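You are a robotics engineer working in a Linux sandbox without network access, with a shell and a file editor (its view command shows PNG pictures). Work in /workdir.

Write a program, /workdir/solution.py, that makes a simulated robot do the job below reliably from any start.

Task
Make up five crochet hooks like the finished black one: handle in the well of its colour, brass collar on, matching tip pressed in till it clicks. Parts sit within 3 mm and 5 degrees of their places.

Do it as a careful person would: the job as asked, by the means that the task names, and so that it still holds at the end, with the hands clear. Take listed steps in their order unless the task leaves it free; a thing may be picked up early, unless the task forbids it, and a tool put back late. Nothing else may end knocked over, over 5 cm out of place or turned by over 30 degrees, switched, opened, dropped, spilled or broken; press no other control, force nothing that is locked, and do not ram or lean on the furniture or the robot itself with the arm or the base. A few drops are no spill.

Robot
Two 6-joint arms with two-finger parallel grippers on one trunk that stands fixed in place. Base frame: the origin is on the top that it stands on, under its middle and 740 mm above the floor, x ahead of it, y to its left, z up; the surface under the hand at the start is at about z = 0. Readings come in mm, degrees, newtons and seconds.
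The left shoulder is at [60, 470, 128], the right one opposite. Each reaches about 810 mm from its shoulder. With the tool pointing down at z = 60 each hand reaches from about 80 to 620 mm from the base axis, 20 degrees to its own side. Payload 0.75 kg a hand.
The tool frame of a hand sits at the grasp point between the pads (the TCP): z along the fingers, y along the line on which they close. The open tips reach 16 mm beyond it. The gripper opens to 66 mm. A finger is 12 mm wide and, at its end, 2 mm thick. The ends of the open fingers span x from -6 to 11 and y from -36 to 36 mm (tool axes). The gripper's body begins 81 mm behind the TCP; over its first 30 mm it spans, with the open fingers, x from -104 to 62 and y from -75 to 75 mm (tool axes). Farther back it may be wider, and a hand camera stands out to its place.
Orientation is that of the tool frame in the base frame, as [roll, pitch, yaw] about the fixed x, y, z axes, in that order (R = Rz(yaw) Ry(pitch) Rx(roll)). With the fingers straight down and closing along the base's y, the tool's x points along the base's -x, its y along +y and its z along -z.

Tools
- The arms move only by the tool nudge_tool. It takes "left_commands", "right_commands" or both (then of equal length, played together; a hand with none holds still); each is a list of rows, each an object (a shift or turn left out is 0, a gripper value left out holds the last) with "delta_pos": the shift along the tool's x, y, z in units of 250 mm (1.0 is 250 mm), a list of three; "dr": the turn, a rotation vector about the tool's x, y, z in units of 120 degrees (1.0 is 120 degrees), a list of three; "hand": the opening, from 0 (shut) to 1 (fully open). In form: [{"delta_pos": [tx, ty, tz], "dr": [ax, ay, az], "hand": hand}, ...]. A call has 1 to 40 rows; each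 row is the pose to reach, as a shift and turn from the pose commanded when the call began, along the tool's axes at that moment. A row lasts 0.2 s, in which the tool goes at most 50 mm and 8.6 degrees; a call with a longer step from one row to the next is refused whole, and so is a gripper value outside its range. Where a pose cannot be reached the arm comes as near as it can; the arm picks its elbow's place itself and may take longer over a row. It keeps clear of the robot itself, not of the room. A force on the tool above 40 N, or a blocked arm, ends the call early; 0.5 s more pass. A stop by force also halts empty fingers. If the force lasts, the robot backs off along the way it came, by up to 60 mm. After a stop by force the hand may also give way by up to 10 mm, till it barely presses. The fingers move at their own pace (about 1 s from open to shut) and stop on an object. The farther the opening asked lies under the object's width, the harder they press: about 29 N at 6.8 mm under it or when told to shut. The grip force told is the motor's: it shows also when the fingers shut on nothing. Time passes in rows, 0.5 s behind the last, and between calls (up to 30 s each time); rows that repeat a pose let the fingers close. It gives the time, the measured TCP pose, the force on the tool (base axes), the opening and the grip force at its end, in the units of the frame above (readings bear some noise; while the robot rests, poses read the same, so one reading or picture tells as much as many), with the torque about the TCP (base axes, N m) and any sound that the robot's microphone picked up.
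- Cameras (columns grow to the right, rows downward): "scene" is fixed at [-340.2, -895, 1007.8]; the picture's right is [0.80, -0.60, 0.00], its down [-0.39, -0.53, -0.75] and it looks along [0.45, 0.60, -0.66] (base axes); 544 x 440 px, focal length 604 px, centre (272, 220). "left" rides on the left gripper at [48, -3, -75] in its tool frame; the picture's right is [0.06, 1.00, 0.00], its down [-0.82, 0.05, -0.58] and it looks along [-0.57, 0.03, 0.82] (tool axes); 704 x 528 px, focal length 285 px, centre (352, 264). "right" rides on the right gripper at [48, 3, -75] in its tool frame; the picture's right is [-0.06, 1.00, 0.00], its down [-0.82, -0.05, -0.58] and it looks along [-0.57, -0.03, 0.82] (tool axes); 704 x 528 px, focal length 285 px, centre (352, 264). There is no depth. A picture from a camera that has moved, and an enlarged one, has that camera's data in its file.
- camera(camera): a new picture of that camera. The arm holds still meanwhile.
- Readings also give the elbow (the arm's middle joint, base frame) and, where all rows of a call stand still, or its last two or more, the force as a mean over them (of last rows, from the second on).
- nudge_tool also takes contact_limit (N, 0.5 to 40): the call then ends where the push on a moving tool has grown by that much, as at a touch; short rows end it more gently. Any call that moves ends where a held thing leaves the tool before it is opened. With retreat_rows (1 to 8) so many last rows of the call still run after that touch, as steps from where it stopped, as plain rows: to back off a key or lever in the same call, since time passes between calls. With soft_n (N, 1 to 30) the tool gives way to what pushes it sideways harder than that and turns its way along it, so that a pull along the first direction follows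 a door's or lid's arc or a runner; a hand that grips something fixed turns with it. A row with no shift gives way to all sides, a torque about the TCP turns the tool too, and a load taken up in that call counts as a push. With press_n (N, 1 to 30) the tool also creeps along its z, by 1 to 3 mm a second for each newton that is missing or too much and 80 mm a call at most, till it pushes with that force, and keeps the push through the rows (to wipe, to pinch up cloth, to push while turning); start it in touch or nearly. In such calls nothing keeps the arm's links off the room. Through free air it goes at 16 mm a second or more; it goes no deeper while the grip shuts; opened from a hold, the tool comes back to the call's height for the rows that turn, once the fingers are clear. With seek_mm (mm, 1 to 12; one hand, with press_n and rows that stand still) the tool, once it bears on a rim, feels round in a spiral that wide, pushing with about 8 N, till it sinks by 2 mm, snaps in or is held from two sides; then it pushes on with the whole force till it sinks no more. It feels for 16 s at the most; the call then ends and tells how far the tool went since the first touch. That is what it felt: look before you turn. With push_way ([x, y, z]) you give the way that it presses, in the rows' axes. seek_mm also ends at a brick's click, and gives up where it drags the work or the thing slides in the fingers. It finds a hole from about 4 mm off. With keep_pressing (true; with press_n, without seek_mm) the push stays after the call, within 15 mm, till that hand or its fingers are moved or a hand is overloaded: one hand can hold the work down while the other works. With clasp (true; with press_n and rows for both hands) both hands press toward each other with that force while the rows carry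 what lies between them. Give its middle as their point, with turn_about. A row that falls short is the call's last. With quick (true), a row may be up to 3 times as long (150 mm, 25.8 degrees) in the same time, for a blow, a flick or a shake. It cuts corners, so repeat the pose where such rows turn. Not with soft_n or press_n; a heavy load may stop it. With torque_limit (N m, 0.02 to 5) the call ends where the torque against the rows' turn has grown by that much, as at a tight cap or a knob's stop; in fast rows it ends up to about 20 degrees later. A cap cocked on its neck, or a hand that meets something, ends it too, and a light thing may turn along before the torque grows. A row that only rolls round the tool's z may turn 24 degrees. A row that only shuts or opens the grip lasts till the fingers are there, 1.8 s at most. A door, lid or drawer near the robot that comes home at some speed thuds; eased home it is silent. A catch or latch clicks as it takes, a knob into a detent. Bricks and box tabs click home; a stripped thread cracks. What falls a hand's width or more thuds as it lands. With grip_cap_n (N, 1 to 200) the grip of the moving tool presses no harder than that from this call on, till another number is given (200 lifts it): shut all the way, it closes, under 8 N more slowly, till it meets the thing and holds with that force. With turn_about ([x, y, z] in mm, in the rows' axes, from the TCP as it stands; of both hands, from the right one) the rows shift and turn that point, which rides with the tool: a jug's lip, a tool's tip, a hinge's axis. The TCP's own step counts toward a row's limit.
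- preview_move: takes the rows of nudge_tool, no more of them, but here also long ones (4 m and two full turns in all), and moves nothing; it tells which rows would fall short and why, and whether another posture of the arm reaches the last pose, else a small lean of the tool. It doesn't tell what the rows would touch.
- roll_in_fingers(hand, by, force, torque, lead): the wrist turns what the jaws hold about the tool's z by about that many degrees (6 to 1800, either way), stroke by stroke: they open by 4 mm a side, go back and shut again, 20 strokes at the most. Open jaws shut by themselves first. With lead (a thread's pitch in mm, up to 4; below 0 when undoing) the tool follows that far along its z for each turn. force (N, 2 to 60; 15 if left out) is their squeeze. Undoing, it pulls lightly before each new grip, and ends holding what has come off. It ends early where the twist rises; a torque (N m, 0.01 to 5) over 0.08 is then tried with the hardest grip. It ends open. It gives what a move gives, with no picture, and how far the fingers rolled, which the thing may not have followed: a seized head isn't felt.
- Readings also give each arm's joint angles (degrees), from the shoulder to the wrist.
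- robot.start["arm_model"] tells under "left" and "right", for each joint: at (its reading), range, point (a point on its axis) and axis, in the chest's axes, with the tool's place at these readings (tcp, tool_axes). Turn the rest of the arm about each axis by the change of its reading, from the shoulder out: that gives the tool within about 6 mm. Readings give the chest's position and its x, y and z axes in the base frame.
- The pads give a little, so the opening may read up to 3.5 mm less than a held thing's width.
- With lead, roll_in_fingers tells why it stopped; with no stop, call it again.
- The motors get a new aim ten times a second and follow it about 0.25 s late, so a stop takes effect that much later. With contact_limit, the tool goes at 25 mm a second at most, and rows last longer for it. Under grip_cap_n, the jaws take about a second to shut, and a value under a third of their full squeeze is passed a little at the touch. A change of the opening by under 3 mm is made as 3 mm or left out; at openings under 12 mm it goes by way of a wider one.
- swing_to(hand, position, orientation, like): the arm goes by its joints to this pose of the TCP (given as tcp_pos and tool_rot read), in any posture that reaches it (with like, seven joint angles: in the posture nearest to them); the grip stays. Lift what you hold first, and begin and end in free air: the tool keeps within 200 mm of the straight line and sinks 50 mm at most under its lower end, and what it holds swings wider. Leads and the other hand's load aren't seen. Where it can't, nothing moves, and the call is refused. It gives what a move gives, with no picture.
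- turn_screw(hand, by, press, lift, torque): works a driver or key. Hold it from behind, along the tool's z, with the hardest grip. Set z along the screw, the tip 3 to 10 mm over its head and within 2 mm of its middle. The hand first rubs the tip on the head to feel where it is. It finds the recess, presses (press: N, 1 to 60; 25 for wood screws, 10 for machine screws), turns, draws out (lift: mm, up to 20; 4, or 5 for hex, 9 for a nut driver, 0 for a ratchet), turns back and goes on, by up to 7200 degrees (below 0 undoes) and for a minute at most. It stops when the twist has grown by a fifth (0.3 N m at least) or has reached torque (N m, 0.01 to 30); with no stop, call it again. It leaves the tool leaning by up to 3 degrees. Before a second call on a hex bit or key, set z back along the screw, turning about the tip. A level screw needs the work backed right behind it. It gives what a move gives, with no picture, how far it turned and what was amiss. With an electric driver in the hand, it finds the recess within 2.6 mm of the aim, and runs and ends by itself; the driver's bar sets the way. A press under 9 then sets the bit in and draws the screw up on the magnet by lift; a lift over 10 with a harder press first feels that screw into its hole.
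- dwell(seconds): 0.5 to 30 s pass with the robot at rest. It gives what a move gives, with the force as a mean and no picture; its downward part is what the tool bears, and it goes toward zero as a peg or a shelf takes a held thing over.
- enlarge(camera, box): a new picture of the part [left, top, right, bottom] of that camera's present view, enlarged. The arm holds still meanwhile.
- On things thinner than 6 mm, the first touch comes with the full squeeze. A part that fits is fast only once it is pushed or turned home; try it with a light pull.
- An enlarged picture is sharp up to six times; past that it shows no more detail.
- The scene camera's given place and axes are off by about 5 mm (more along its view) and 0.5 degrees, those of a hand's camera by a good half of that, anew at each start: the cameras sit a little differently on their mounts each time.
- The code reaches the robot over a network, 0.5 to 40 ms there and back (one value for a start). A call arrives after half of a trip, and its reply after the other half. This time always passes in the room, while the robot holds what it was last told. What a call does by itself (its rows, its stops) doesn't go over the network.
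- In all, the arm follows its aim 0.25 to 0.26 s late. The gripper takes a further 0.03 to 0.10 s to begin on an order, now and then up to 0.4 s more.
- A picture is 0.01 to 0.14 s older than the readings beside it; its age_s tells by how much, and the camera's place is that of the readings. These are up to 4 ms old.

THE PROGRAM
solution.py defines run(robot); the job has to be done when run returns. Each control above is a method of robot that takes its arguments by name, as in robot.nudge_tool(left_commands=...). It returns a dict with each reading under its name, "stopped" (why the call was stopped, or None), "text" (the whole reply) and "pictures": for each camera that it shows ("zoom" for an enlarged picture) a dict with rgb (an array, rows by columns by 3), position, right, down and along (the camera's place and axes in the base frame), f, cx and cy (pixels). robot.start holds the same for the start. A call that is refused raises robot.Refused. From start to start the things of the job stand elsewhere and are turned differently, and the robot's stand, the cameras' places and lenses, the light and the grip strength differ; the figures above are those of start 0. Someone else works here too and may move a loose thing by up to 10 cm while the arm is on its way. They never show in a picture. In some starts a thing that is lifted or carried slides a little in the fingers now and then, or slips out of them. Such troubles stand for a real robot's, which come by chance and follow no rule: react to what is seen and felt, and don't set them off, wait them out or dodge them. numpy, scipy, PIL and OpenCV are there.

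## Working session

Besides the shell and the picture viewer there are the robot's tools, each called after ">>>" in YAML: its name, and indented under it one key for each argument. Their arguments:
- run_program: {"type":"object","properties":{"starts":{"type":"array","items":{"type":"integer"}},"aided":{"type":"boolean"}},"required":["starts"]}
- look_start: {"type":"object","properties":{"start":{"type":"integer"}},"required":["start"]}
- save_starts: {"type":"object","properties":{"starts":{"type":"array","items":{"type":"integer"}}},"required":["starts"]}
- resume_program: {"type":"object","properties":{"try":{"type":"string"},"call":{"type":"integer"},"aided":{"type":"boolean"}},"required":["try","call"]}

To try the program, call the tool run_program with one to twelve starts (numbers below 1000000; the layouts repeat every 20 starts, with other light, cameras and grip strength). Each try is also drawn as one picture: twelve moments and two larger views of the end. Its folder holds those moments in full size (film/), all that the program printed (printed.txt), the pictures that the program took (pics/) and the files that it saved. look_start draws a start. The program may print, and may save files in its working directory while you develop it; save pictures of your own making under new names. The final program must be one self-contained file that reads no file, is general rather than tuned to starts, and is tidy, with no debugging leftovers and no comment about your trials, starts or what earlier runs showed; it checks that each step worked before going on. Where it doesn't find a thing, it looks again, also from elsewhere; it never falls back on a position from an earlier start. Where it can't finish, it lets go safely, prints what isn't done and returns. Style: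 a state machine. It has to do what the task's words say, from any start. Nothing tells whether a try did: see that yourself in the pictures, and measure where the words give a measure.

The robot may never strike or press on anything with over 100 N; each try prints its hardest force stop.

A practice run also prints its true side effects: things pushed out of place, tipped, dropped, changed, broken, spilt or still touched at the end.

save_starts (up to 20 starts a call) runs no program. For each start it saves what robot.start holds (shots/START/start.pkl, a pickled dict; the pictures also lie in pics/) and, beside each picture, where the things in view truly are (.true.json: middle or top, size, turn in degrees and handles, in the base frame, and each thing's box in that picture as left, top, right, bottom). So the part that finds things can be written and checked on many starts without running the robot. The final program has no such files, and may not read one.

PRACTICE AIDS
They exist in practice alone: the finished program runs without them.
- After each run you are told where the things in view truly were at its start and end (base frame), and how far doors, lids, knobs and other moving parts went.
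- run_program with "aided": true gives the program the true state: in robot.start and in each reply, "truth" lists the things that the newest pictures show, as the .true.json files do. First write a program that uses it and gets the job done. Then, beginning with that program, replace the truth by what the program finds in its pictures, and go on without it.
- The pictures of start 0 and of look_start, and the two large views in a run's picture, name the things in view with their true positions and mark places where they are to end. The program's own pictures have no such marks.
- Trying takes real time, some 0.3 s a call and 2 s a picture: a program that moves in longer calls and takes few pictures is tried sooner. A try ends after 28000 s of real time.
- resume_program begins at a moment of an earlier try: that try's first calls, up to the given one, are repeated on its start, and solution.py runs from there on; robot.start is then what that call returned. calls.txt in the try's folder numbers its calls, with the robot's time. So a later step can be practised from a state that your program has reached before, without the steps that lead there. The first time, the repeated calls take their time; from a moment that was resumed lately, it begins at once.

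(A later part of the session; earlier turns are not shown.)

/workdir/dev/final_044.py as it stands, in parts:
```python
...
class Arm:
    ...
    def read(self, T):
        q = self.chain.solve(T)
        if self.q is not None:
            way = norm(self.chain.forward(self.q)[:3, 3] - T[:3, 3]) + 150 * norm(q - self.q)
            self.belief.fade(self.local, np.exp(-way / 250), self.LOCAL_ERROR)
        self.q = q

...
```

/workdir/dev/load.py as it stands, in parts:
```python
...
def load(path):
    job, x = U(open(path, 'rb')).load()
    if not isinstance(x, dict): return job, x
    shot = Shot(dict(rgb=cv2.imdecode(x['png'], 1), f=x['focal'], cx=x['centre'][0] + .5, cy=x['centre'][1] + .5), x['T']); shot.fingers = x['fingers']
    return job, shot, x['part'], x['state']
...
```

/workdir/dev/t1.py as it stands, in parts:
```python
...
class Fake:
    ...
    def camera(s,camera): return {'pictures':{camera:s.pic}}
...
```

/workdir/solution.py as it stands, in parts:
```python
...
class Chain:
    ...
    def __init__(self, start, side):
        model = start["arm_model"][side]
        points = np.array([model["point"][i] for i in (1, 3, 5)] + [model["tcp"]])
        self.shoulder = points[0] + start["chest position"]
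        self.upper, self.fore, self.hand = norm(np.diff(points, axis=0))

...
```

View /tmp/a.png

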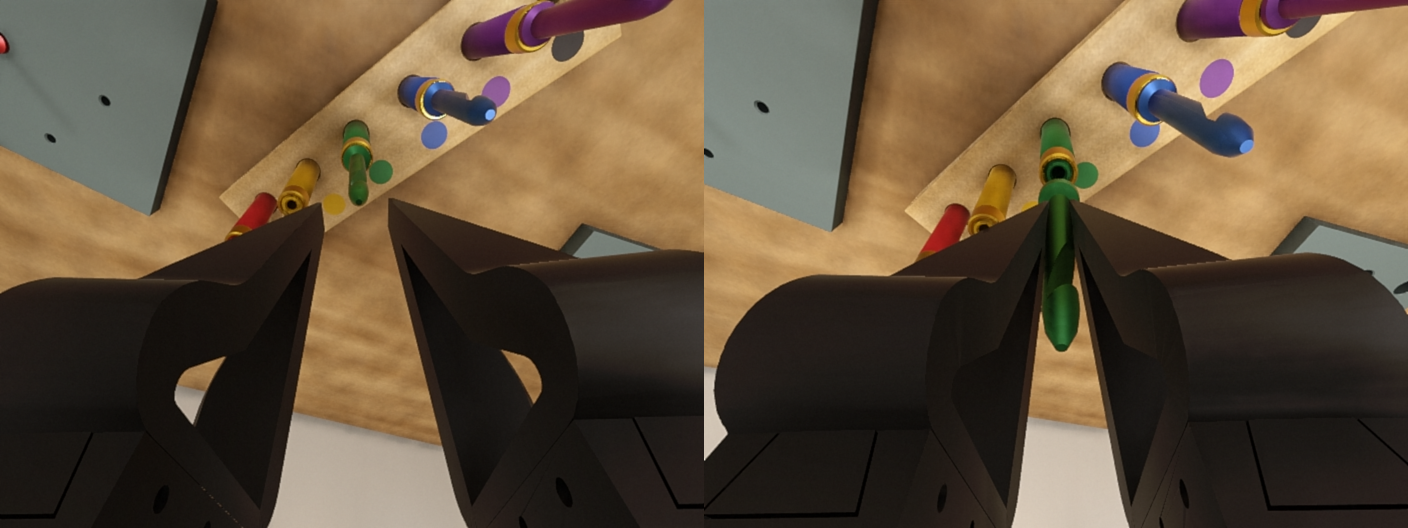

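>>> run_program:
  starts: [6000,6004,6006,6007,6009,6010,6011,6012,6013,6014]

```text
start 6000: the program ran to its end; ended at 886 s after 651 calls; force stops 0; side effects: none; picture: runs/045_start6000/film.png
truly, at the start (base frame, mm): hook stand middle [258.0, -5.0, 20.0], turned -11.0 degrees; hook handle middle [363.0, 209.0, 57.0], turned -99.0 degrees; brass collar middle [261.0, -327.0, 25.0], turned -82.0 degrees; hook handle middle [279.0, 254.0, 57.0], turned -99.0 degrees; brass collar middle [267.0, -374.0, 25.0], turned -82.0 degrees; hook handle middle [260.0, 135.0, 57.0], turned -99.0 degrees; brass collar middle [274.0, -422.0, 25.0], turned -82.0 degrees; hook handle middle [353.0, 150.0, 57.0], turned -99.0 degrees; brass collar middle [281.0, -469.0, 25.0], turned -82.0 degrees; hook handle middle [270.0, 194.0, 57.0], turned -99.0 degrees; brass collar middle [288.0, -517.0, 25.0], turned -82.0 degrees; hook tip middle [339.0, -413.0, 46.0], turned -82.0 degrees; hook tip middle [398.0, -440.0, 46.0], turned -82.0 degrees; hook tip middle [348.0, -482.0, 46.0], turned -82.0 degrees; hook tip middle [329.0, -344.0, 46.0], turned -82.0 degrees; hook tip middle [388.0, -370.0, 46.0], turned -82.0 degrees
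truly, at the end (base frame, mm): hook stand middle [258.0, -5.0, 20.0], turned -11.0 degrees; hook handle middle [143.0, 30.0, 62.0], turned -157.0 degrees; brass collar middle [190.0, 20.0, 107.0], turned -38.0 degrees; hook handle middle [190.0, 20.0, 62.0], turned -158.0 degrees; brass collar middle [142.0, 30.0, 107.0], turned -33.0 degrees; hook handle middle [236.0, 11.0, 62.0], turned -126.0 degrees; brass collar middle [236.0, 11.0, 107.0], turned -131.0 degrees; hook handle middle [283.0, 2.0, 62.0], turned -142.0 degrees; brass collar middle [331.0, -8.0, 107.0], turned -51.0 degrees; hook handle middle [331.0, -7.0, 62.0], turned -113.0 degrees; brass collar middle [284.0, 1.0, 107.0], turned -4.0 degrees; hook tip middle [142.0, 30.0, 140.0], turned -12.0 degrees; hook tip middle [190.0, 20.0, 140.0], turned -12.0 degrees; hook tip middle [236.0, 11.0, 140.0], turned -15.0 degrees; hook tip middle [283.0, 2.0, 140.0], turned -11.0 degrees; hook tip middle [331.0, -7.0, 140.0], turned -11.0 degrees
approach: the brass collar is not where it was

start 6004: the program ran to its end; ended at 954 s after 750 calls; force stops 0; side effects: none; picture: runs/045_start6004/film.png
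truly, at the start (base frame, mm): hook stand middle [287.0, -200.0, 20.0], turned -10.0 degrees; hook handle middle [367.0, 151.0, 57.0], turned -108.0 degrees; brass collar middle [271.0, -365.0, 25.0], turned -95.0 degrees; hook handle middle [291.0, 208.0, 57.0], turned -108.0 degrees; brass collar middle [266.0, -413.0, 25.0], turned -95.0 degrees; hook handle middle [253.0, 94.0, 57.0], turned -108.0 degrees; brass collar middle [262.0, -460.0, 25.0], turned -95.0 degrees; hook handle middle [348.0, 94.0, 57.0], turned -108.0 degrees; brass collar middle [257.0, -508.0, 25.0], turned -95.0 degrees; hook handle middle [272.0, 151.0, 57.0], turned -108.0 degrees; brass collar middle [253.0, -556.0, 25.0], turned -95.0 degrees; hook tip middle [326.0, -467.0, 46.0], turned -95.0 degrees; hook tip middle [378.0, -507.0, 46.0], turned -95.0 degrees; hook tip middle [320.0, -536.0, 46.0], turned -95.0 degrees; hook tip middle [333.0, -397.0, 46.0], turned -95.0 degrees; hook tip middle [384.0, -437.0, 46.0], turned -95.0 degrees
truly, at the end (base frame, mm): hook stand middle [288.0, -199.0, 20.0], turned -10.0 degrees; hook handle middle [171.0, -167.0, 62.0], turned 180.0 degrees; brass collar middle [219.0, -175.0, 107.0], turned -56.0 degrees; hook handle middle [219.0, -176.0, 62.0], turned -173.0 degrees; brass collar middle [266.0, -183.0, 107.0], turned -46.0 degrees; hook handle middle [266.0, -184.0, 62.0], turned -122.0 degrees; brass collar middle [313.0, -193.0, 107.0], turned -66.0 degrees; hook handle middle [313.0, -192.0, 62.0], turned -66.0 degrees; brass collar middle [360.0, -200.0, 107.0], turned -44.0 degrees; hook handle middle [361.0, -200.0, 62.0], turned -157.0 degrees; brass collar middle [172.0, -167.0, 107.0], turned 8.0 degrees; hook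 tip middle [171.0, -167.0, 140.0], turned -10.0 degrees; hook tip middle [219.0, -175.0, 140.0], turned -10.0 degrees; hook tip middle [266.0, -183.0, 140.0], turned -9.0 degrees; hook tip middle [313.0, -192.0, 140.0], turned -10.0 degrees; hook tip middle [361.0, -200.0, 140.0], turned -10.0 degrees
line_up: the purple tip has moved in the fingers

start 6006: the program ran to its end; ended at 1092 s after 890 calls; force stops 0; side effects: none; picture: runs/045_start6006/film.png
truly, at the start (base frame, mm): hook stand middle [261.0, -242.0, 20.0], turned -167.0 degrees; hook handle middle [373.0, 103.0, 57.0], turned -78.0 degrees; brass collar middle [285.0, -427.0, 25.0], turned -102.0 degrees; hook handle middle [279.0, 114.0, 57.0], turned -78.0 degrees; brass collar middle [275.0, -474.0, 25.0], turned -102.0 degrees; hook handle middle [303.0, -3.0, 57.0], turned -78.0 degrees; brass collar middle [264.0, -521.0, 25.0], turned -102.0 degrees; hook handle middle [385.0, 45.0, 57.0], turned -78.0 degrees; brass collar middle [254.0, -567.0, 25.0], turned -102.0 degrees; hook handle middle [291.0, 55.0, 57.0], turned -78.0 degrees; brass collar middle [244.0, -614.0, 25.0], turned -102.0 degrees; hook tip middle [328.0, -534.0, 46.0], turned -102.0 degrees; hook tip middle [374.0, -580.0, 46.0], turned -102.0 degrees; hook tip middle [313.0, -603.0, 46.0], turned -102.0 degrees; hook tip middle [343.0, -466.0, 46.0], turned -102.0 degrees; hook tip middle [389.0, -511.0, 46.0], turned -102.0 degrees
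truly, at the end (base frame, mm): hook stand middle [261.0, -241.0, 20.0], turned -167.0 degrees; hook handle middle [381.0, -226.0, 62.0], turned -65.0 degrees; brass collar middle [380.0, -226.0, 107.0], turned -23.0 degrees; hook handle middle [334.0, -237.0, 62.0], turned -81.0 degrees; brass collar middle [334.0, -237.0, 107.0], turned -13.0 degrees; hook handle middle [287.0, -248.0, 62.0], turned -65.0 degrees; brass collar middle [287.0, -248.0, 107.0], turned 14.0 degrees; hook handle middle [240.0, -258.0, 62.0], turned -106.0 degrees; brass collar middle [241.0, -259.0, 107.0], turned 29.0 degrees; hook handle middle [194.0, -269.0, 62.0], turned 12.0 degrees; brass collar middle [194.0, -269.0, 107.0], turned -12.0 degrees; hook tip middle [381.0, -226.0, 140.0], turned -167.0 degrees; hook tip middle [334.0, -237.0, 140.0], turned -168.0 degrees; hook tip middle [287.0, -247.0, 140.0], turned -167.0 degrees; hook tip board middle [318.0, -532.0, 10.0], turned -102.0 degrees; finished crochet hook middle [147.0, -280.0, 95.0], turned -167.0 degrees
insert: the green handle is stuck on its way in
insert: the blue handle is stuck on its way in
insert: the blue handle is stuck on its way in

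start 6007: the program ran to its end; ended at 991 s after 762 calls; force stops 0; side effects: none; picture: runs/045_start6007/film.png
truly, at the start (base frame, mm): hook stand middle [309.0, -94.0, 20.0], turned 163.0 degrees; hook handle middle [358.0, 180.0, 57.0], turned -79.0 degrees; brass collar middle [264.0, -322.0, 25.0], turned -84.0 degrees; hook handle middle [264.0, 193.0, 57.0], turned -79.0 degrees; brass collar middle [269.0, -369.0, 25.0], turned -84.0 degrees; hook handle middle [287.0, 75.0, 57.0], turned -79.0 degrees; brass collar middle [274.0, -417.0, 25.0], turned -84.0 degrees; hook handle middle [369.0, 121.0, 57.0], turned -79.0 degrees; brass collar middle [279.0, -465.0, 25.0], turned -84.0 degrees; hook handle middle [275.0, 134.0, 57.0], turned -79.0 degrees; brass collar middle [285.0, -512.0, 25.0], turned -84.0 degrees; hook tip middle [339.0, -410.0, 46.0], turned -84.0 degrees; hook tip middle [397.0, -439.0, 46.0], turned -84.0 degrees; hook tip middle [346.0, -480.0, 46.0], turned -84.0 degrees; hook tip middle [331.0, -340.0, 46.0], turned -84.0 degrees; hook tip middle [390.0, -369.0, 46.0], turned -84.0 degrees
truly, at the end (base frame, mm): hook stand middle [309.0, -94.0, 20.0], turned 163.0 degrees; hook handle middle [420.0, -141.0, 62.0], turned -111.0 degrees; brass collar middle [329.0, -112.0, 107.0], turned -50.0 degrees; hook handle middle [374.0, -127.0, 62.0], turned -141.0 degrees; brass collar middle [421.0, -141.0, 107.0], turned -59.0 degrees; hook handle middle [328.0, -112.0, 62.0], turned -96.0 degrees; brass collar middle [282.0, -98.0, 107.0], turned -45.0 degrees; hook handle middle [282.0, -98.0, 62.0], turned -142.0 degrees; brass collar middle [236.0, -85.0, 107.0], turned 48.0 degrees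; hook handle middle [237.0, -85.0, 62.0], turned -12.0 degrees; brass collar middle [374.0, -128.0, 107.0], turned -8.0 degrees; hook tip middle [420.0, -142.0, 140.0], turned 163.0 degrees; hook tip middle [374.0, -127.0, 140.0], turned 162.0 degrees; hook tip middle [328.0, -112.0, 140.0], turned 163.0 degrees; hook tip middle [282.0, -98.0, 140.0], turned 163.0 degrees; hook tip middle [237.0, -85.0, 140.0], turned 162.0 degrees
line_up: the purple tip has moved in the fingers
line_up: the yellow tip has moved in the fingers

start 6009: the program ran to its end; ended at 912 s after 680 calls; force stops 0; side effects: none; picture: runs/045_start6009/film.png
truly, at the start (base frame, mm): hook stand middle [275.0, -146.0, 20.0], turned -138.0 degrees; hook handle middle [369.0, 163.0, 57.0], turned -99.0 degrees; brass collar middle [261.0, -369.0, 25.0], turned -90.0 degrees; hook handle middle [284.0, 207.0, 57.0], turned -99.0 degrees; brass collar middle [261.0, -417.0, 25.0], turned -90.0 degrees; hook handle middle [266.0, 88.0, 57.0], turned -99.0 degrees; brass collar middle [261.0, -465.0, 25.0], turned -90.0 degrees; hook handle middle [359.0, 104.0, 57.0], turned -99.0 degrees; brass collar middle [261.0, -513.0, 25.0], turned -90.0 degrees; hook handle middle [275.0, 148.0, 57.0], turned -99.0 degrees; brass collar middle [261.0, -561.0, 25.0], turned -90.0 degrees; hook tip middle [326.0, -465.0, 46.0], turned -90.0 degrees; hook tip middle [381.0, -500.0, 46.0], turned -90.0 degrees; hook tip middle [326.0, -535.0, 46.0], turned -90.0 degrees; hook tip middle [326.0, -395.0, 46.0], turned -90.0 degrees; hook tip middle [381.0, -430.0, 46.0], turned -90.0 degrees
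truly, at the end (base frame, mm): hook stand middle [275.0, -147.0, 20.0], turned -138.0 degrees; hook handle middle [372.0, -75.0, 62.0], turned -147.0 degrees; brass collar middle [371.0, -76.0, 107.0], turned -10.0 degrees; hook handle middle [336.0, -108.0, 62.0], turned -125.0 degrees; brass collar middle [336.0, -108.0, 107.0], turned -8.0 degrees; hook handle middle [301.0, -140.0, 62.0], turned -62.0 degrees; brass collar middle [301.0, -140.0, 107.0], turned 33.0 degrees; hook handle middle [265.0, -172.0, 62.0], turned 166.0 degrees; brass collar middle [265.0, -172.0, 107.0], turned 46.0 degrees; hook handle middle [229.0, -204.0, 62.0], turned 28.0 degrees; brass collar middle [229.0, -204.0, 107.0], turned 10.0 degrees; hook tip middle [372.0, -75.0, 140.0], turned -140.0 degrees; hook tip middle [336.0, -108.0, 140.0], turned -138.0 degrees; hook tip middle [301.0, -140.0, 140.0], turned -138.0 degrees; hook tip middle [265.0, -172.0, 140.0], turned -137.0 degrees; hook tip middle [229.0, -204.0, 140.0], turned -135.0 degrees

start 6010: the program ran to its end; ended at 809 s after 633 calls; force stops 0; side effects: none; picture: runs/045_start6010/film.png
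truly, at the start (base frame, mm): hook stand middle [305.0, -193.0, 20.0], turned 167.0 degrees; hook handle middle [315.0, 88.0, 57.0], turned -91.0 degrees; brass collar middle [211.0, -443.0, 25.0], turned -84.0 degrees; hook handle middle [225.0, 121.0, 57.0], turned -91.0 degrees; brass collar middle [216.0, -491.0, 25.0], turned -84.0 degrees; hook handle middle [223.0, 1.0, 57.0], turned -91.0 degrees; brass collar middle [221.0, -538.0, 25.0], turned -84.0 degrees; hook handle middle [313.0, 28.0, 57.0], turned -91.0 degrees; brass collar middle [226.0, -586.0, 25.0], turned -84.0 degrees; hook handle middle [224.0, 61.0, 57.0], turned -91.0 degrees; brass collar middle [231.0, -634.0, 25.0], turned -84.0 degrees; hook tip middle [286.0, -531.0, 46.0], turned -84.0 degrees; hook tip middle [344.0, -560.0, 46.0], turned -84.0 degrees; hook tip middle [293.0, -601.0, 46.0], turned -84.0 degrees; hook tip middle [278.0, -462.0, 46.0], turned -84.0 degrees; hook tip middle [337.0, -491.0, 46.0], turned -84.0 degrees
truly, at the end (base frame, mm): hook stand middle [306.0, -193.0, 20.0], turned 168.0 degrees; hook handle middle [420.0, -230.0, 62.0], turned -87.0 degrees; brass collar middle [420.0, -230.0, 107.0], turned -16.0 degrees; hook handle middle [373.0, -220.0, 62.0], turned -158.0 degrees; brass collar middle [373.0, -220.0, 107.0], turned -6.0 degrees; hook handle middle [326.0, -210.0, 62.0], turned -91.0 degrees; brass collar middle [325.0, -210.0, 107.0], turned 3.0 degrees; hook handle middle [279.0, -200.0, 62.0], turned -91.0 degrees; brass collar middle [279.0, -199.0, 107.0], turned 7.0 degrees; hook handle middle [233.0, -189.0, 62.0], turned -35.0 degrees; brass collar middle [233.0, -189.0, 107.0], turned -19.0 degrees; hook tip middle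 [420.0, -230.0, 140.0], turned 167.0 degrees; hook tip middle [373.0, -220.0, 140.0], turned 167.0 degrees; hook tip middle [326.0, -210.0, 140.0], turned 167.0 degrees; hook tip middle [279.0, -200.0, 140.0], turned 168.0 degrees; hook tip middle [233.0, -189.0, 140.0], turned 168.0 degrees

start 6011: the program ran to its end; ended at 966 s after 707 calls; force stops 0; side effects: none; picture: runs/045_start6011/film.png
truly, at the start (base frame, mm): hook stand middle [360.0, -91.0, 20.0], turned 148.0 degrees; hook handle middle [381.0, 194.0, 57.0], turned -94.0 degrees; hook handle middle [294.0, 231.0, 57.0], turned -94.0 degrees; brass collar middle [260.0, -386.0, 25.0], turned -96.0 degrees; hook handle middle [285.0, 111.0, 57.0], turned -94.0 degrees; brass collar middle [255.0, -434.0, 25.0], turned -96.0 degrees; hook handle middle [377.0, 134.0, 57.0], turned -94.0 degrees; brass collar middle [250.0, -482.0, 25.0], turned -96.0 degrees; hook handle middle [289.0, 171.0, 57.0], turned -94.0 degrees; brass collar middle [245.0, -530.0, 25.0], turned -96.0 degrees; hook tip middle [320.0, -441.0, 46.0], turned -96.0 degrees; hook tip middle [371.0, -481.0, 46.0], turned -96.0 degrees; hook tip middle [313.0, -510.0, 46.0], turned -96.0 degrees; hook tip middle [327.0, -371.0, 46.0], turned -96.0 degrees; hook tip middle [378.0, -412.0, 46.0], turned -96.0 degrees; hook tip board middle [310.0, -440.0, 10.0], turned -96.0 degrees
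truly, at the end (base frame, mm): hook stand middle [360.0, -91.0, 20.0], turned 148.0 degrees; hook handle middle [456.0, -163.0, 62.0], turned -155.0 degrees; brass collar middle [374.0, -113.0, 107.0], turned -78.0 degrees; hook handle middle [415.0, -138.0, 62.0], turned 160.0 degrees; brass collar middle [456.0, -163.0, 107.0], turned -68.0 degrees; hook handle middle [374.0, -113.0, 62.0], turned -109.0 degrees; brass collar middle [333.0, -88.0, 107.0], turned -36.0 degrees; hook handle middle [333.0, -88.0, 62.0], turned -92.0 degrees; brass collar middle [292.0, -64.0, 107.0], turned -88.0 degrees; hook handle middle [292.0, -64.0, 62.0], turned -87.0 degrees; brass collar middle [415.0, -138.0, 107.0], turned -33.0 degrees; hook tip middle [456.0, -164.0, 140.0], turned 148.0 degrees; hook tip middle [415.0, -138.0, 140.0], turned 148.0 degrees; hook tip middle [374.0, -113.0, 140.0], turned 148.0 degrees; hook tip middle [333.0, -88.0, 140.0], turned 148.0 degrees; hook tip middle [292.0, -63.0, 140.0], turned 148.0 degrees

start 6012: the program ran to its end; ended at 867 s after 644 calls; force stops 0; side effects: none; picture: runs/045_start6012/film.png
truly, at the start (base frame, mm): hook stand middle [317.0, -115.0, 20.0], turned -95.0 degrees; hook handle middle [360.0, 190.0, 57.0], turned -96.0 degrees; brass collar middle [275.0, -318.0, 25.0], turned -90.0 degrees; hook handle middle [273.0, 229.0, 57.0], turned -96.0 degrees; brass collar middle [275.0, -366.0, 25.0], turned -90.0 degrees; hook handle middle [261.0, 109.0, 57.0], turned -96.0 degrees; brass collar middle [274.0, -414.0, 25.0], turned -90.0 degrees; hook handle middle [354.0, 130.0, 57.0], turned -96.0 degrees; brass collar middle [274.0, -462.0, 25.0], turned -90.0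 degrees; hook handle middle [267.0, 169.0, 57.0], turned -96.0 degrees; brass collar middle [274.0, -510.0, 25.0], turned -90.0 degrees; hook tip middle [339.0, -415.0, 46.0], turned -90.0 degrees; hook tip middle [394.0, -450.0, 46.0], turned -90.0 degrees; hook tip middle [339.0, -485.0, 46.0], turned -90.0 degrees; hook tip middle [340.0, -345.0, 46.0], turned -90.0 degrees; hook tip middle [394.0, -380.0, 46.0], turned -90.0 degrees
truly, at the end (base frame, mm): hook stand middle [317.0, -115.0, 20.0], turned -95.0 degrees; hook handle middle [339.0, 3.0, 62.0], turned -85.0 degrees; brass collar middle [331.0, -92.0, 107.0], turned -109.0 degrees; hook handle middle [335.0, -44.0, 62.0], turned -103.0 degrees; hook handle middle [331.0, -92.0, 62.0], turned -151.0 degrees; brass collar middle [326.0, -140.0, 107.0], turned -106.0 degrees; hook handle middle [327.0, -140.0, 62.0], turned -152.0 degrees; brass collar middle [322.0, -188.0, 107.0], turned -39.0 degrees; hook handle middle [323.0, -188.0, 62.0], turned 104.0 degrees; brass collar middle [339.0, 2.0, 107.0], turned -88.0 degrees; hook tip middle [340.0, 3.0, 140.0], turned -94.0 degrees; hook tip middle [335.0, -44.0, 140.0], turned -95.0 degrees; hook tip middle [331.0, -92.0, 140.0], turned -95.0 degrees; hook tip middle [327.0, -140.0, 140.0], turned -95.0 degrees; hook tip middle [323.0, -188.0, 140.0], turned -95.0 degrees; hook tip board middle [320.0, -414.0, 10.0], turned -90.0 degrees

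start 6013: the program ran to its end; ended at 897 s after 687 calls; force stops 0; side effects: none; picture: runs/045_start6013/film.png
truly, at the start (base frame, mm): hook stand middle [269.0, -129.0, 20.0], turned -128.0 degrees; hook handle middle [394.0, 206.0, 57.0], turned -91.0 degrees; brass collar middle [263.0, -336.0, 25.0], turned -86.0 degrees; hook handle middle [304.0, 238.0, 57.0], turned -91.0 degrees; brass collar middle [267.0, -383.0, 25.0], turned -86.0 degrees; hook handle middle [302.0, 118.0, 57.0], turned -91.0 degrees; brass collar middle [270.0, -431.0, 25.0], turned -86.0 degrees; hook handle middle [393.0, 146.0, 57.0], turned -91.0 degrees; brass collar middle [274.0, -479.0, 25.0], turned -86.0 degrees; hook handle middle [303.0, 178.0, 57.0], turned -91.0 degrees; brass collar middle [278.0, -527.0, 25.0], turned -86.0 degrees; hook tip middle [335.0, -426.0, 46.0], turned -86.0 degrees; hook tip middle [393.0, -457.0, 46.0], turned -86.0 degrees; hook tip middle [340.0, -496.0, 46.0], turned -86.0 degrees; hook tip middle [330.0, -357.0, 46.0], turned -86.0 degrees; hook tip middle [387.0, -387.0, 46.0], turned -86.0 degrees
truly, at the end (base frame, mm): hook stand middle [270.0, -129.0, 20.0], turned -129.0 degrees; hook handle middle [354.0, -42.0, 62.0], turned -117.0 degrees; hook handle middle [324.0, -80.0, 62.0], turned -160.0 degrees; brass collar middle [324.0, -80.0, 107.0], turned 23.0 degrees; hook handle middle [294.0, -118.0, 62.0], turned -129.0 degrees; brass collar middle [234.0, -193.0, 107.0], turned -22.0 degrees; hook handle middle [264.0, -155.0, 62.0], turned -143.0 degrees; hook handle middle [234.0, -193.0, 62.0], turned 10.0 degrees; brass collar middle [353.0, -42.0, 107.0], turned 24.0 degrees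; hook tip middle [354.0, -42.0, 140.0], turned -130.0 degrees; hook tip middle [324.0, -80.0, 140.0], turned -129.0 degrees; hook tip middle [234.0, -193.0, 140.0], turned -128.0 degrees; hook tip board middle [322.0, -427.0, 10.0], turned -85.0 degrees; finished crochet hook middle [204.0, -230.0, 95.0], turned -129.0 degrees; handle board middle [348.0, 177.0, 10.0], turned -91.0 degrees

start 6014: the program ran to its end; ended at 796 s after 614 calls; force stops 0; side effects: none; picture: runs/045_start6014/film.png
truly, at the start (base frame, mm): hook stand middle [327.0, -84.0, 20.0], turned 26.0 degrees; hook handle middle [386.0, 201.0, 57.0], turned -88.0 degrees; brass collar middle [268.0, -306.0, 25.0], turned -94.0 degrees; hook handle middle [295.0, 228.0, 57.0], turned -88.0 degrees; brass collar middle [265.0, -354.0, 25.0], turned -94.0 degrees; hook handle middle [300.0, 108.0, 57.0], turned -88.0 degrees; brass collar middle [262.0, -402.0, 25.0], turned -94.0 degrees; hook handle middle [388.0, 141.0, 57.0], turned -88.0 degrees; brass collar middle [259.0, -450.0, 25.0], turned -94.0 degrees; hook handle middle [297.0, 168.0, 57.0], turned -88.0 degrees; brass collar middle [256.0, -498.0, 25.0], turned -94.0 degrees; hook tip middle [327.0, -406.0, 46.0], turned -94.0 degrees; hook tip middle [380.0, -445.0, 46.0], turned -94.0 degrees; hook tip middle [323.0, -476.0, 46.0], turned -94.0 degrees; hook tip middle [332.0, -336.0, 46.0], turned -94.0 degrees; hook tip middle [384.0, -375.0, 46.0], turned -94.0 degrees
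truly, at the end (base frame, mm): hook stand middle [327.0, -84.0, 20.0], turned 26.0 degrees; hook handle middle [214.0, -127.0, 62.0], turned -150.0 degrees; brass collar middle [299.0, -84.0, 107.0], turned -10.0 degrees; hook handle middle [257.0, -106.0, 62.0], turned -138.0 degrees; brass collar middle [257.0, -106.0, 107.0], turned -39.0 degrees; hook handle middle [300.0, -84.0, 62.0], turned -100.0 degrees; brass collar middle [213.0, -127.0, 107.0], turned -9.0 degrees; hook handle middle [343.0, -63.0, 62.0], turned -99.0 degrees; brass collar middle [343.0, -62.0, 107.0], turned -6.0 degrees; hook handle middle [385.0, -42.0, 62.0], turned -76.0 degrees; brass collar middle [385.0, -41.0, 107.0], turned 1.0 degrees; hook tip middle [214.0, -126.0, 140.0], turned 27.0 degrees; hook tip middle [257.0, -105.0, 140.0], turned 26.0 degrees; hook tip middle [300.0, -84.0, 140.0], turned 26.0 degrees; hook tip middle [343.0, -62.0, 140.0], turned 27.0 degrees; hook tip middle [386.0, -42.0, 140.0], turned 26.0 degrees
```

```bash
cd /workdir && cmp solution.py dev/final_044.py && cmp solution.py runs/045_start6014/solution.py && echo same; for d in runs/045_*; do echo "$d: $(tr '\n' ';' < $d/printed.txt)"; done
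cat > dev/see.py <<'EOF'
"""latest hand pictures that show given points: see.py dir x,y,z ... (one picture per point)"""
import sys,glob,json,os,cv2,numpy as np
ims=[]
for arg in sys.argv[1:]:
    d,p=arg.split(':'); P=np.array([float(x) for x in p.split(',')])
    fs=sorted(glob.glob(d+'/pics/*_right.json')+glob.glob(d+'/pics/*_left.json'),key=lambda f:int(os.path.basename(f).split('_')[0]))
    good=[]
    for f in fs:
        j=json.load(open(f)); k={a:np.array(j[a]) for a in ('position','right','down','along')}
        r=P-k['position']; z=r@k['along']; u=r@k['right']/z*285+352; v=r@k['down']/z*285+264
        if 0<z<260 and 90<u<610 and 50<v<200: good.append(f)
    im=cv2.imread(good[-1][:-4]+'png')[:330]
    cv2.putText(im,d[-4:]+' '+os.path.basename(good[-1])[:-5],(8,320),0,0.7,(255,255,255),2); ims.append(im)
if len(ims)%2: ims.append(0*ims[0])
cv2.imwrite('/tmp/a.png',np.vstack([np.hstack(ims[i:i+2]) for i in range(0,len(ims),2)]))
EOF
python3 dev/see.py runs/045_start6006:240,-258,107 runs/045_start6006:194,-269,107 runs/045_start6012:335,-44,107 runs/045_start6013:294,-118,107 runs/045_start6013:264,-155,107 runs/045_start6000:236,11,107
```

```text
same
runs/045_start6000: approach: the brass collar is not where it was;
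runs/045_start6004: line_up: the purple tip has moved in the fingers;
runs/045_start6006: insert: the green handle is stuck on its way in;insert: the blue handle is stuck on its way in;insert: the blue handle is stuck on its way in;
runs/045_start6007: line_up: the purple tip has moved in the fingers;line_up: the yellow tip has moved in the fingers;
runs/045_start6009: 
runs/045_start6010: 
runs/045_start6011: 
runs/045_start6012: 
runs/045_start6013: 
runs/045_start6014: 
```

View /tmp/a.png

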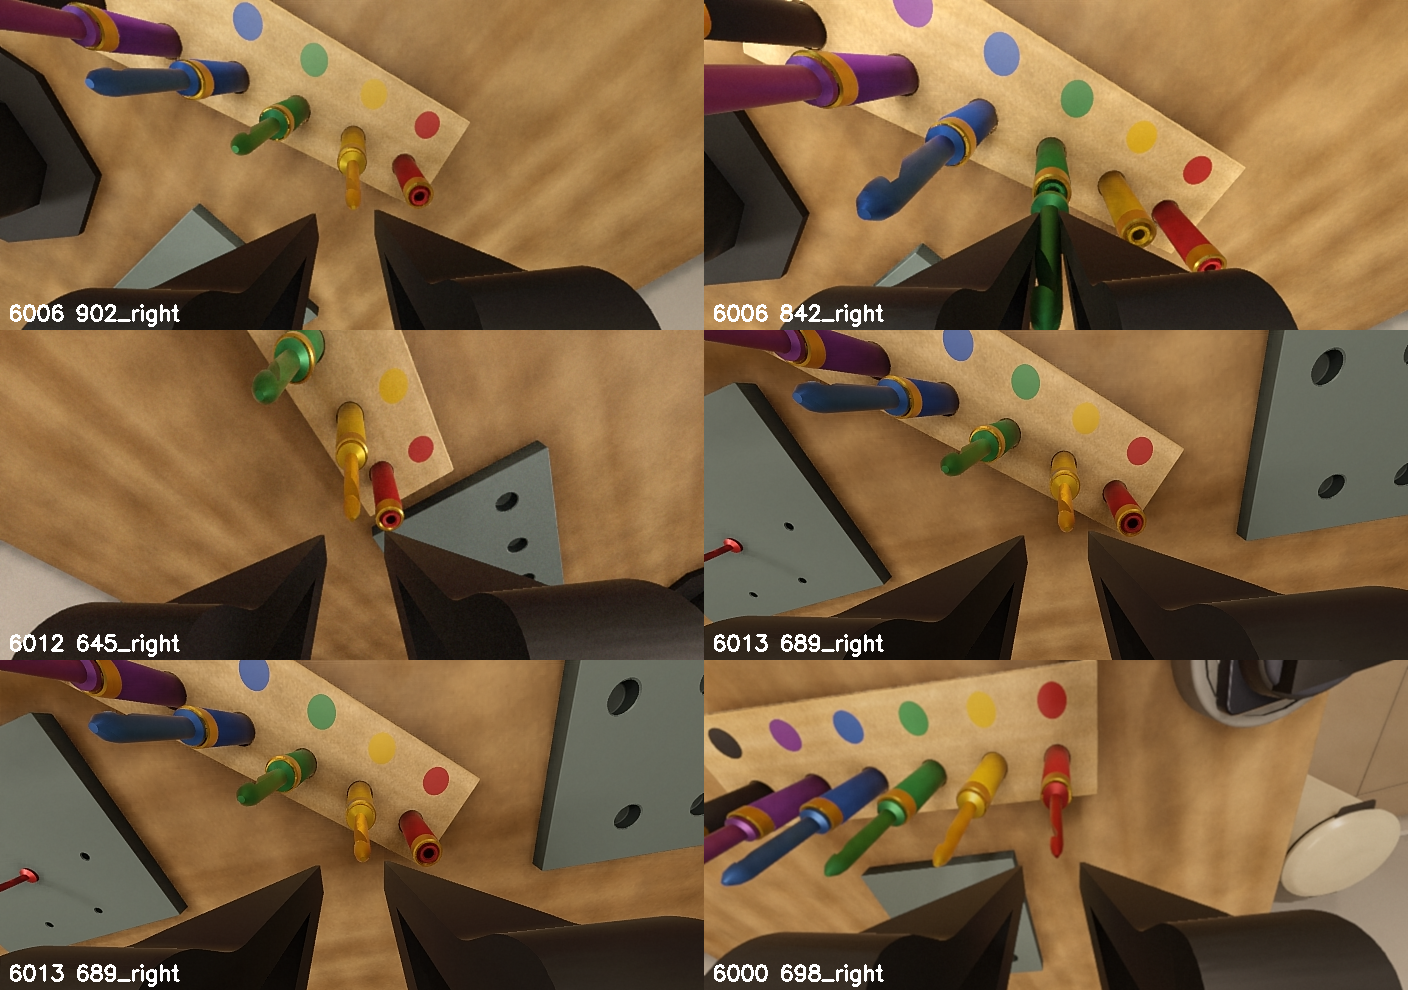

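```bash
cd /workdir && tail -2 runs/045_start6006/calls.txt runs/045_start6013/calls.txt 2>/dev/null || for s in 6006 6013; do tail -n 2 runs/045_start$s/calls.txt; done
cat > solution.py <<'EOF'
def run(robot):
    robot.swing_to(hand="right", position=[330, -520, 380], orientation=[180, 0, 180])
    robot.swing_to(hand="right", position=[200, -800, 330], orientation=[180, 0, 120])
    robot.camera(camera="scene")
EOF
```

```text
889 1088.1 s enlarge
890 1092.2 s nudge_tool
686 894.9 s nudge_tool
687 897.0 s nudge_tool
```

>>> resume_program:
  try: "045_start6006"
  call: 890

```text
start 6006: the program ran to its end; ended at 1095 s after 3 calls; force stops 0; side effects: none; picture: runs/046_start6006/film.png
truly, at the start (base frame, mm): hook stand middle [261.0, -242.0, 20.0], turned -167.0 degrees; hook handle middle [373.0, 103.0, 57.0], turned -78.0 degrees; brass collar middle [285.0, -427.0, 25.0], turned -102.0 degrees; hook handle middle [279.0, 114.0, 57.0], turned -78.0 degrees; brass collar middle [275.0, -474.0, 25.0], turned -102.0 degrees; hook handle middle [303.0, -3.0, 57.0], turned -78.0 degrees; brass collar middle [264.0, -521.0, 25.0], turned -102.0 degrees; hook handle middle [385.0, 45.0, 57.0], turned -78.0 degrees; brass collar middle [254.0, -567.0, 25.0], turned -102.0 degrees; hook handle middle [291.0, 55.0, 57.0], turned -78.0 degrees; brass collar middle [244.0, -614.0, 25.0], turned -102.0 degrees; hook tip middle [328.0, -534.0, 46.0], turned -102.0 degrees; hook tip middle [374.0, -580.0, 46.0], turned -102.0 degrees; hook tip middle [313.0, -603.0, 46.0], turned -102.0 degrees; hook tip middle [343.0, -466.0, 46.0], turned -102.0 degrees; hook tip middle [389.0, -511.0, 46.0], turned -102.0 degrees
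truly, at the end (base frame, mm): hook stand middle [261.0, -241.0, 20.0], turned -167.0 degrees; hook handle middle [381.0, -226.0, 62.0], turned -65.0 degrees; brass collar middle [380.0, -226.0, 107.0], turned -23.0 degrees; hook handle middle [334.0, -237.0, 62.0], turned -81.0 degrees; brass collar middle [334.0, -237.0, 107.0], turned -13.0 degrees; hook handle middle [287.0, -248.0, 62.0], turned -65.0 degrees; brass collar middle [287.0, -248.0, 107.0], turned 14.0 degrees; hook handle middle [240.0, -258.0, 62.0], turned -106.0 degrees; brass collar middle [241.0, -259.0, 107.0], turned 29.0 degrees; hook tip middle [381.0, -226.0, 140.0], turned -167.0 degrees; hook tip middle [334.0, -237.0, 140.0], turned -168.0 degrees; hook tip middle [287.0, -247.0, 140.0], turned -167.0 degrees; hook tip middle [240.0, -258.0, 140.0], turned -167.0 degrees; hook tip board middle [318.0, -532.0, 10.0], turned -102.0 degrees
```

>>> resume_program:
  try: "045_start6013"
  call: 687

```text
start 6013: the program ran to its end; ended at 900 s after 3 calls; force stops 0; side effects: none; picture: runs/047_start6013/film.png
truly, at the start (base frame, mm): hook stand middle [269.0, -129.0, 20.0], turned -128.0 degrees; hook handle middle [394.0, 206.0, 57.0], turned -91.0 degrees; brass collar middle [263.0, -336.0, 25.0], turned -86.0 degrees; hook handle middle [304.0, 238.0, 57.0], turned -91.0 degrees; brass collar middle [267.0, -383.0, 25.0], turned -86.0 degrees; hook handle middle [302.0, 118.0, 57.0], turned -91.0 degrees; brass collar middle [270.0, -431.0, 25.0], turned -86.0 degrees; hook handle middle [393.0, 146.0, 57.0], turned -91.0 degrees; brass collar middle [274.0, -479.0, 25.0], turned -86.0 degrees; hook handle middle [303.0, 178.0, 57.0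], turned -91.0 degrees; brass collar middle [278.0, -527.0, 25.0], turned -86.0 degrees; hook tip middle [335.0, -426.0, 46.0], turned -86.0 degrees; hook tip middle [393.0, -457.0, 46.0], turned -86.0 degrees; hook tip middle [340.0, -496.0, 46.0], turned -86.0 degrees; hook tip middle [330.0, -357.0, 46.0], turned -86.0 degrees; hook tip middle [387.0, -387.0, 46.0], turned -86.0 degrees
truly, at the end (base frame, mm): hook stand middle [270.0, -129.0, 20.0], turned -129.0 degrees; hook handle middle [354.0, -42.0, 62.0], turned -117.0 degrees; brass collar middle [294.0, -118.0, 107.0], turned -16.0 degrees; hook handle middle [324.0, -80.0, 62.0], turned -160.0 degrees; brass collar middle [324.0, -80.0, 107.0], turned 23.0 degrees; hook handle middle [264.0, -155.0, 62.0], turned -143.0 degrees; brass collar middle [353.0, -42.0, 107.0], turned 24.0 degrees; hook tip middle [354.0, -42.0, 140.0], turned -130.0 degrees; hook tip middle [324.0, -80.0, 140.0], turned -129.0 degrees; hook tip middle [294.0, -118.0, 140.0], turned -128.0 degrees; hook tip middle [264.0, -155.0, 140.0], turned -128.0 degrees; handle board middle [348.0, 177.0, 10.0], turned -91.0 degrees
```

```bash
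cd /workdir && cp dev/final_044.py solution.py && cmp solution.py runs/045_start6014/solution.py && echo restored
```

```text
restored
```

```bash
cd /workdir && cat > solution.py <<'EOF'
def run(robot):
    robot.swing_to(hand="right", position=[330, -520, 340], orientation=[180, 0, 180])
    robot.swing_to(hand="right", position=[230, -280, 300], orientation=[180, 0, 180])
    robot.camera(camera="right")
EOF
```

```text
(no output)
```

>>> resume_program:
  try: "045_start6006"
  call: 890

```text
start 6006: the program ran to its end; ended at 1095 s after 3 calls; force stops 0; side effects: none; picture: runs/048_start6006/film.png
truly, at the start (base frame, mm): hook stand middle [261.0, -242.0, 20.0], turned -167.0 degrees; hook handle middle [373.0, 103.0, 57.0], turned -78.0 degrees; brass collar middle [285.0, -427.0, 25.0], turned -102.0 degrees; hook handle middle [279.0, 114.0, 57.0], turned -78.0 degrees; brass collar middle [275.0, -474.0, 25.0], turned -102.0 degrees; hook handle middle [303.0, -3.0, 57.0], turned -78.0 degrees; brass collar middle [264.0, -521.0, 25.0], turned -102.0 degrees; hook handle middle [385.0, 45.0, 57.0], turned -78.0 degrees; brass collar middle [254.0, -567.0, 25.0], turned -102.0 degrees; hook handle middle [291.0, 55.0, 57.0], turned -78.0 degrees; brass collar middle [244.0, -614.0, 25.0], turned -102.0 degrees; hook tip middle [328.0, -534.0, 46.0], turned -102.0 degrees; hook tip middle [374.0, -580.0, 46.0], turned -102.0 degrees; hook tip middle [313.0, -603.0, 46.0], turned -102.0 degrees; hook tip middle [343.0, -466.0, 46.0], turned -102.0 degrees; hook tip middle [389.0, -511.0, 46.0], turned -102.0 degrees
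truly, at the end (base frame, mm): hook stand middle [261.0, -241.0, 20.0], turned -167.0 degrees; hook handle middle [381.0, -226.0, 62.0], turned -65.0 degrees; brass collar middle [380.0, -226.0, 107.0], turned -23.0 degrees; hook handle middle [334.0, -237.0, 62.0], turned -81.0 degrees; brass collar middle [334.0, -237.0, 107.0], turned -13.0 degrees; hook handle middle [287.0, -248.0, 62.0], turned -65.0 degrees; brass collar middle [287.0, -248.0, 107.0], turned 14.0 degrees; hook handle middle [240.0, -258.0, 62.0], turned -106.0 degrees; brass collar middle [241.0, -259.0, 107.0], turned 29.0 degrees; hook handle middle [194.0, -269.0, 62.0], turned 12.0 degrees; brass collar middle [194.0, -269.0, 107.0], turned -12.0 degrees; hook tip middle [381.0, -226.0, 140.0], turned -167.0 degrees; hook tip middle [334.0, -237.0, 140.0], turned -168.0 degrees; hook tip middle [287.0, -247.0, 140.0], turned -167.0 degrees; hook tip middle [240.0, -258.0, 140.0], turned -167.0 degrees; hook tip middle [194.0, -269.0, 140.0], turned -166.0 degrees
```

```bash
cd /workdir && cp dev/final_044.py solution.py && cmp solution.py runs/045_start6014/solution.py && cmp solution.py runs/044_start5016/solution.py && echo restored; python3 -c "import ast;ast.parse(open('solution.py').read())"; grep -n "^import\|^from\|open(\|truth\|pickle\|note(" solution.py; grep -n "#" solution.py | cut -c1-150
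```

```text
restored
7:import itertools
9:import cv2
10:import numpy as np
11:from scipy.spatial import ConvexHull
16:PLUMB = np.cos(3 * DEG)  # the z of an axis that counts as vertical
23:# ---------------------------------------------------------------- geometry
99:# ---------------------------------------------------------------- the arms
207:    STIFFNESS = np.array([100, 280, 227, 78, 40, 10]) * 1000.0  # of the joints, N mm per radian
208:    SCATTER = np.array([0.1, 0.1, 0.15, 0.14, 0.16, 0.2]) * DEG  # of a joint that sticks and slips
425:# ---------------------------------------------------------------- edges and pictures
426:# An edge model is an array with one row per edge point: its place, the edge's direction, the
427:# way out of the shape, and weights of the log colour that is higher inside than outside.
551:        if shiny:  # glints on brass would outshine its outline, so they are tinted and dimmed
623:# ---------------------------------------------------------------- the things of the job
626:SEATS = {"handle": 0.0, "collar": 90.0, "tip": 90.5}  # a part's foot above the handle's foot
628:SLOPE, LIP = (60.2, 15.0), (66.25, 3.3)  # the faces of a tip's notch: height at the axis, drop to the front
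629:AROUND = np.linspace(0.3, 1.737, 16)  # angles from the front of a notch to its floor
633:NOTCH = np.r_[HALF_RIM, HALF_RIM * [-1, 1, -1, 1]]  # rows of angle and height, and of the rim's direction in these
689:        self.tint = 0.12 if kind == "collar" else 0.22  # the least strength of its colour in a picture
702:        self.profile = np.array([(0, 0), *knots, (self.length, 0)], float)  # rows of height and radius
703:        self.normals = unit(np.diff(self.profile, axis=0) * [1, -1])  # outward and upward, per face
773:            edges = edges[(edges[:, 2] < 46) | (edges[:, 2] > 67)]  # the hook's notch lies between
821:# ---------------------------------------------------------------- what the robot knows
840:        self.blanks = []  # places where something only looked like a part
858:    # ------------------------------------------------------------ looking
1111:        elif not tip.facing_known or abs(bearing(view)) < 148 * DEG:  # it has to be on the far side
1114:    # ------------------------------------------------------------ moving
1179:# ---------------------------------------------------------------- the job
1181:PAD = np.array([2.9, 0.0, 11.0])  # where the pads hold a part, in the tool frame
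1182:DEPTHS = {"handle": WELL_DEPTH, "collar": 11.3, "tip": STEM}  # from a part's mouth down to its seat
1183:CATCH = 4.3  # how far above its seat a tip rests before it is pressed
1184:FLIP = pose(spin(0, np.pi), 12 * UP)  # a collar is the same from either end
1185:NOTCH_VIEWS = np.interp(np.abs(TURNS / DEG - 180), (0, 55, 120, 150), (0.7, 0, 0.8, 4))  # per grasp; low is clear
1186:ACROSS = (90, -90, 72, -72, 108, -108, 55, -55, 125, -125)  # leans, in degrees, that pick up a lying part
1187:HOLDS = {"handle": (-25, 0, -50, -70), "collar": (-2,), "tip": (0, 15, 32)}  # where, from its usual hold
1191:PATIENCE = 10  # setbacks with one part before it is left alone
1222:    pad = PAD + 1.5 * UP * (abs(lean) > 40)  # keeps the fingertips off what a part lies on
1232:        self.spares = {kind: [] for kind in SEATS}  # places where parts have stood
1247:    # ------------------------------------------------------------ states
1393:            if handle and angle_between(close.eye - handle.ends()[1], UP) > 13 * DEG:  # else the part hides it
1451:        part.local = part.local @ pose(p=-self.height() * UP)  # the fingers may have slid down it
1545:    # ------------------------------------------------------------ planning
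1647:    # ------------------------------------------------------------ shared moves
1714:    # ------------------------------------------------------------ the part in hand
```

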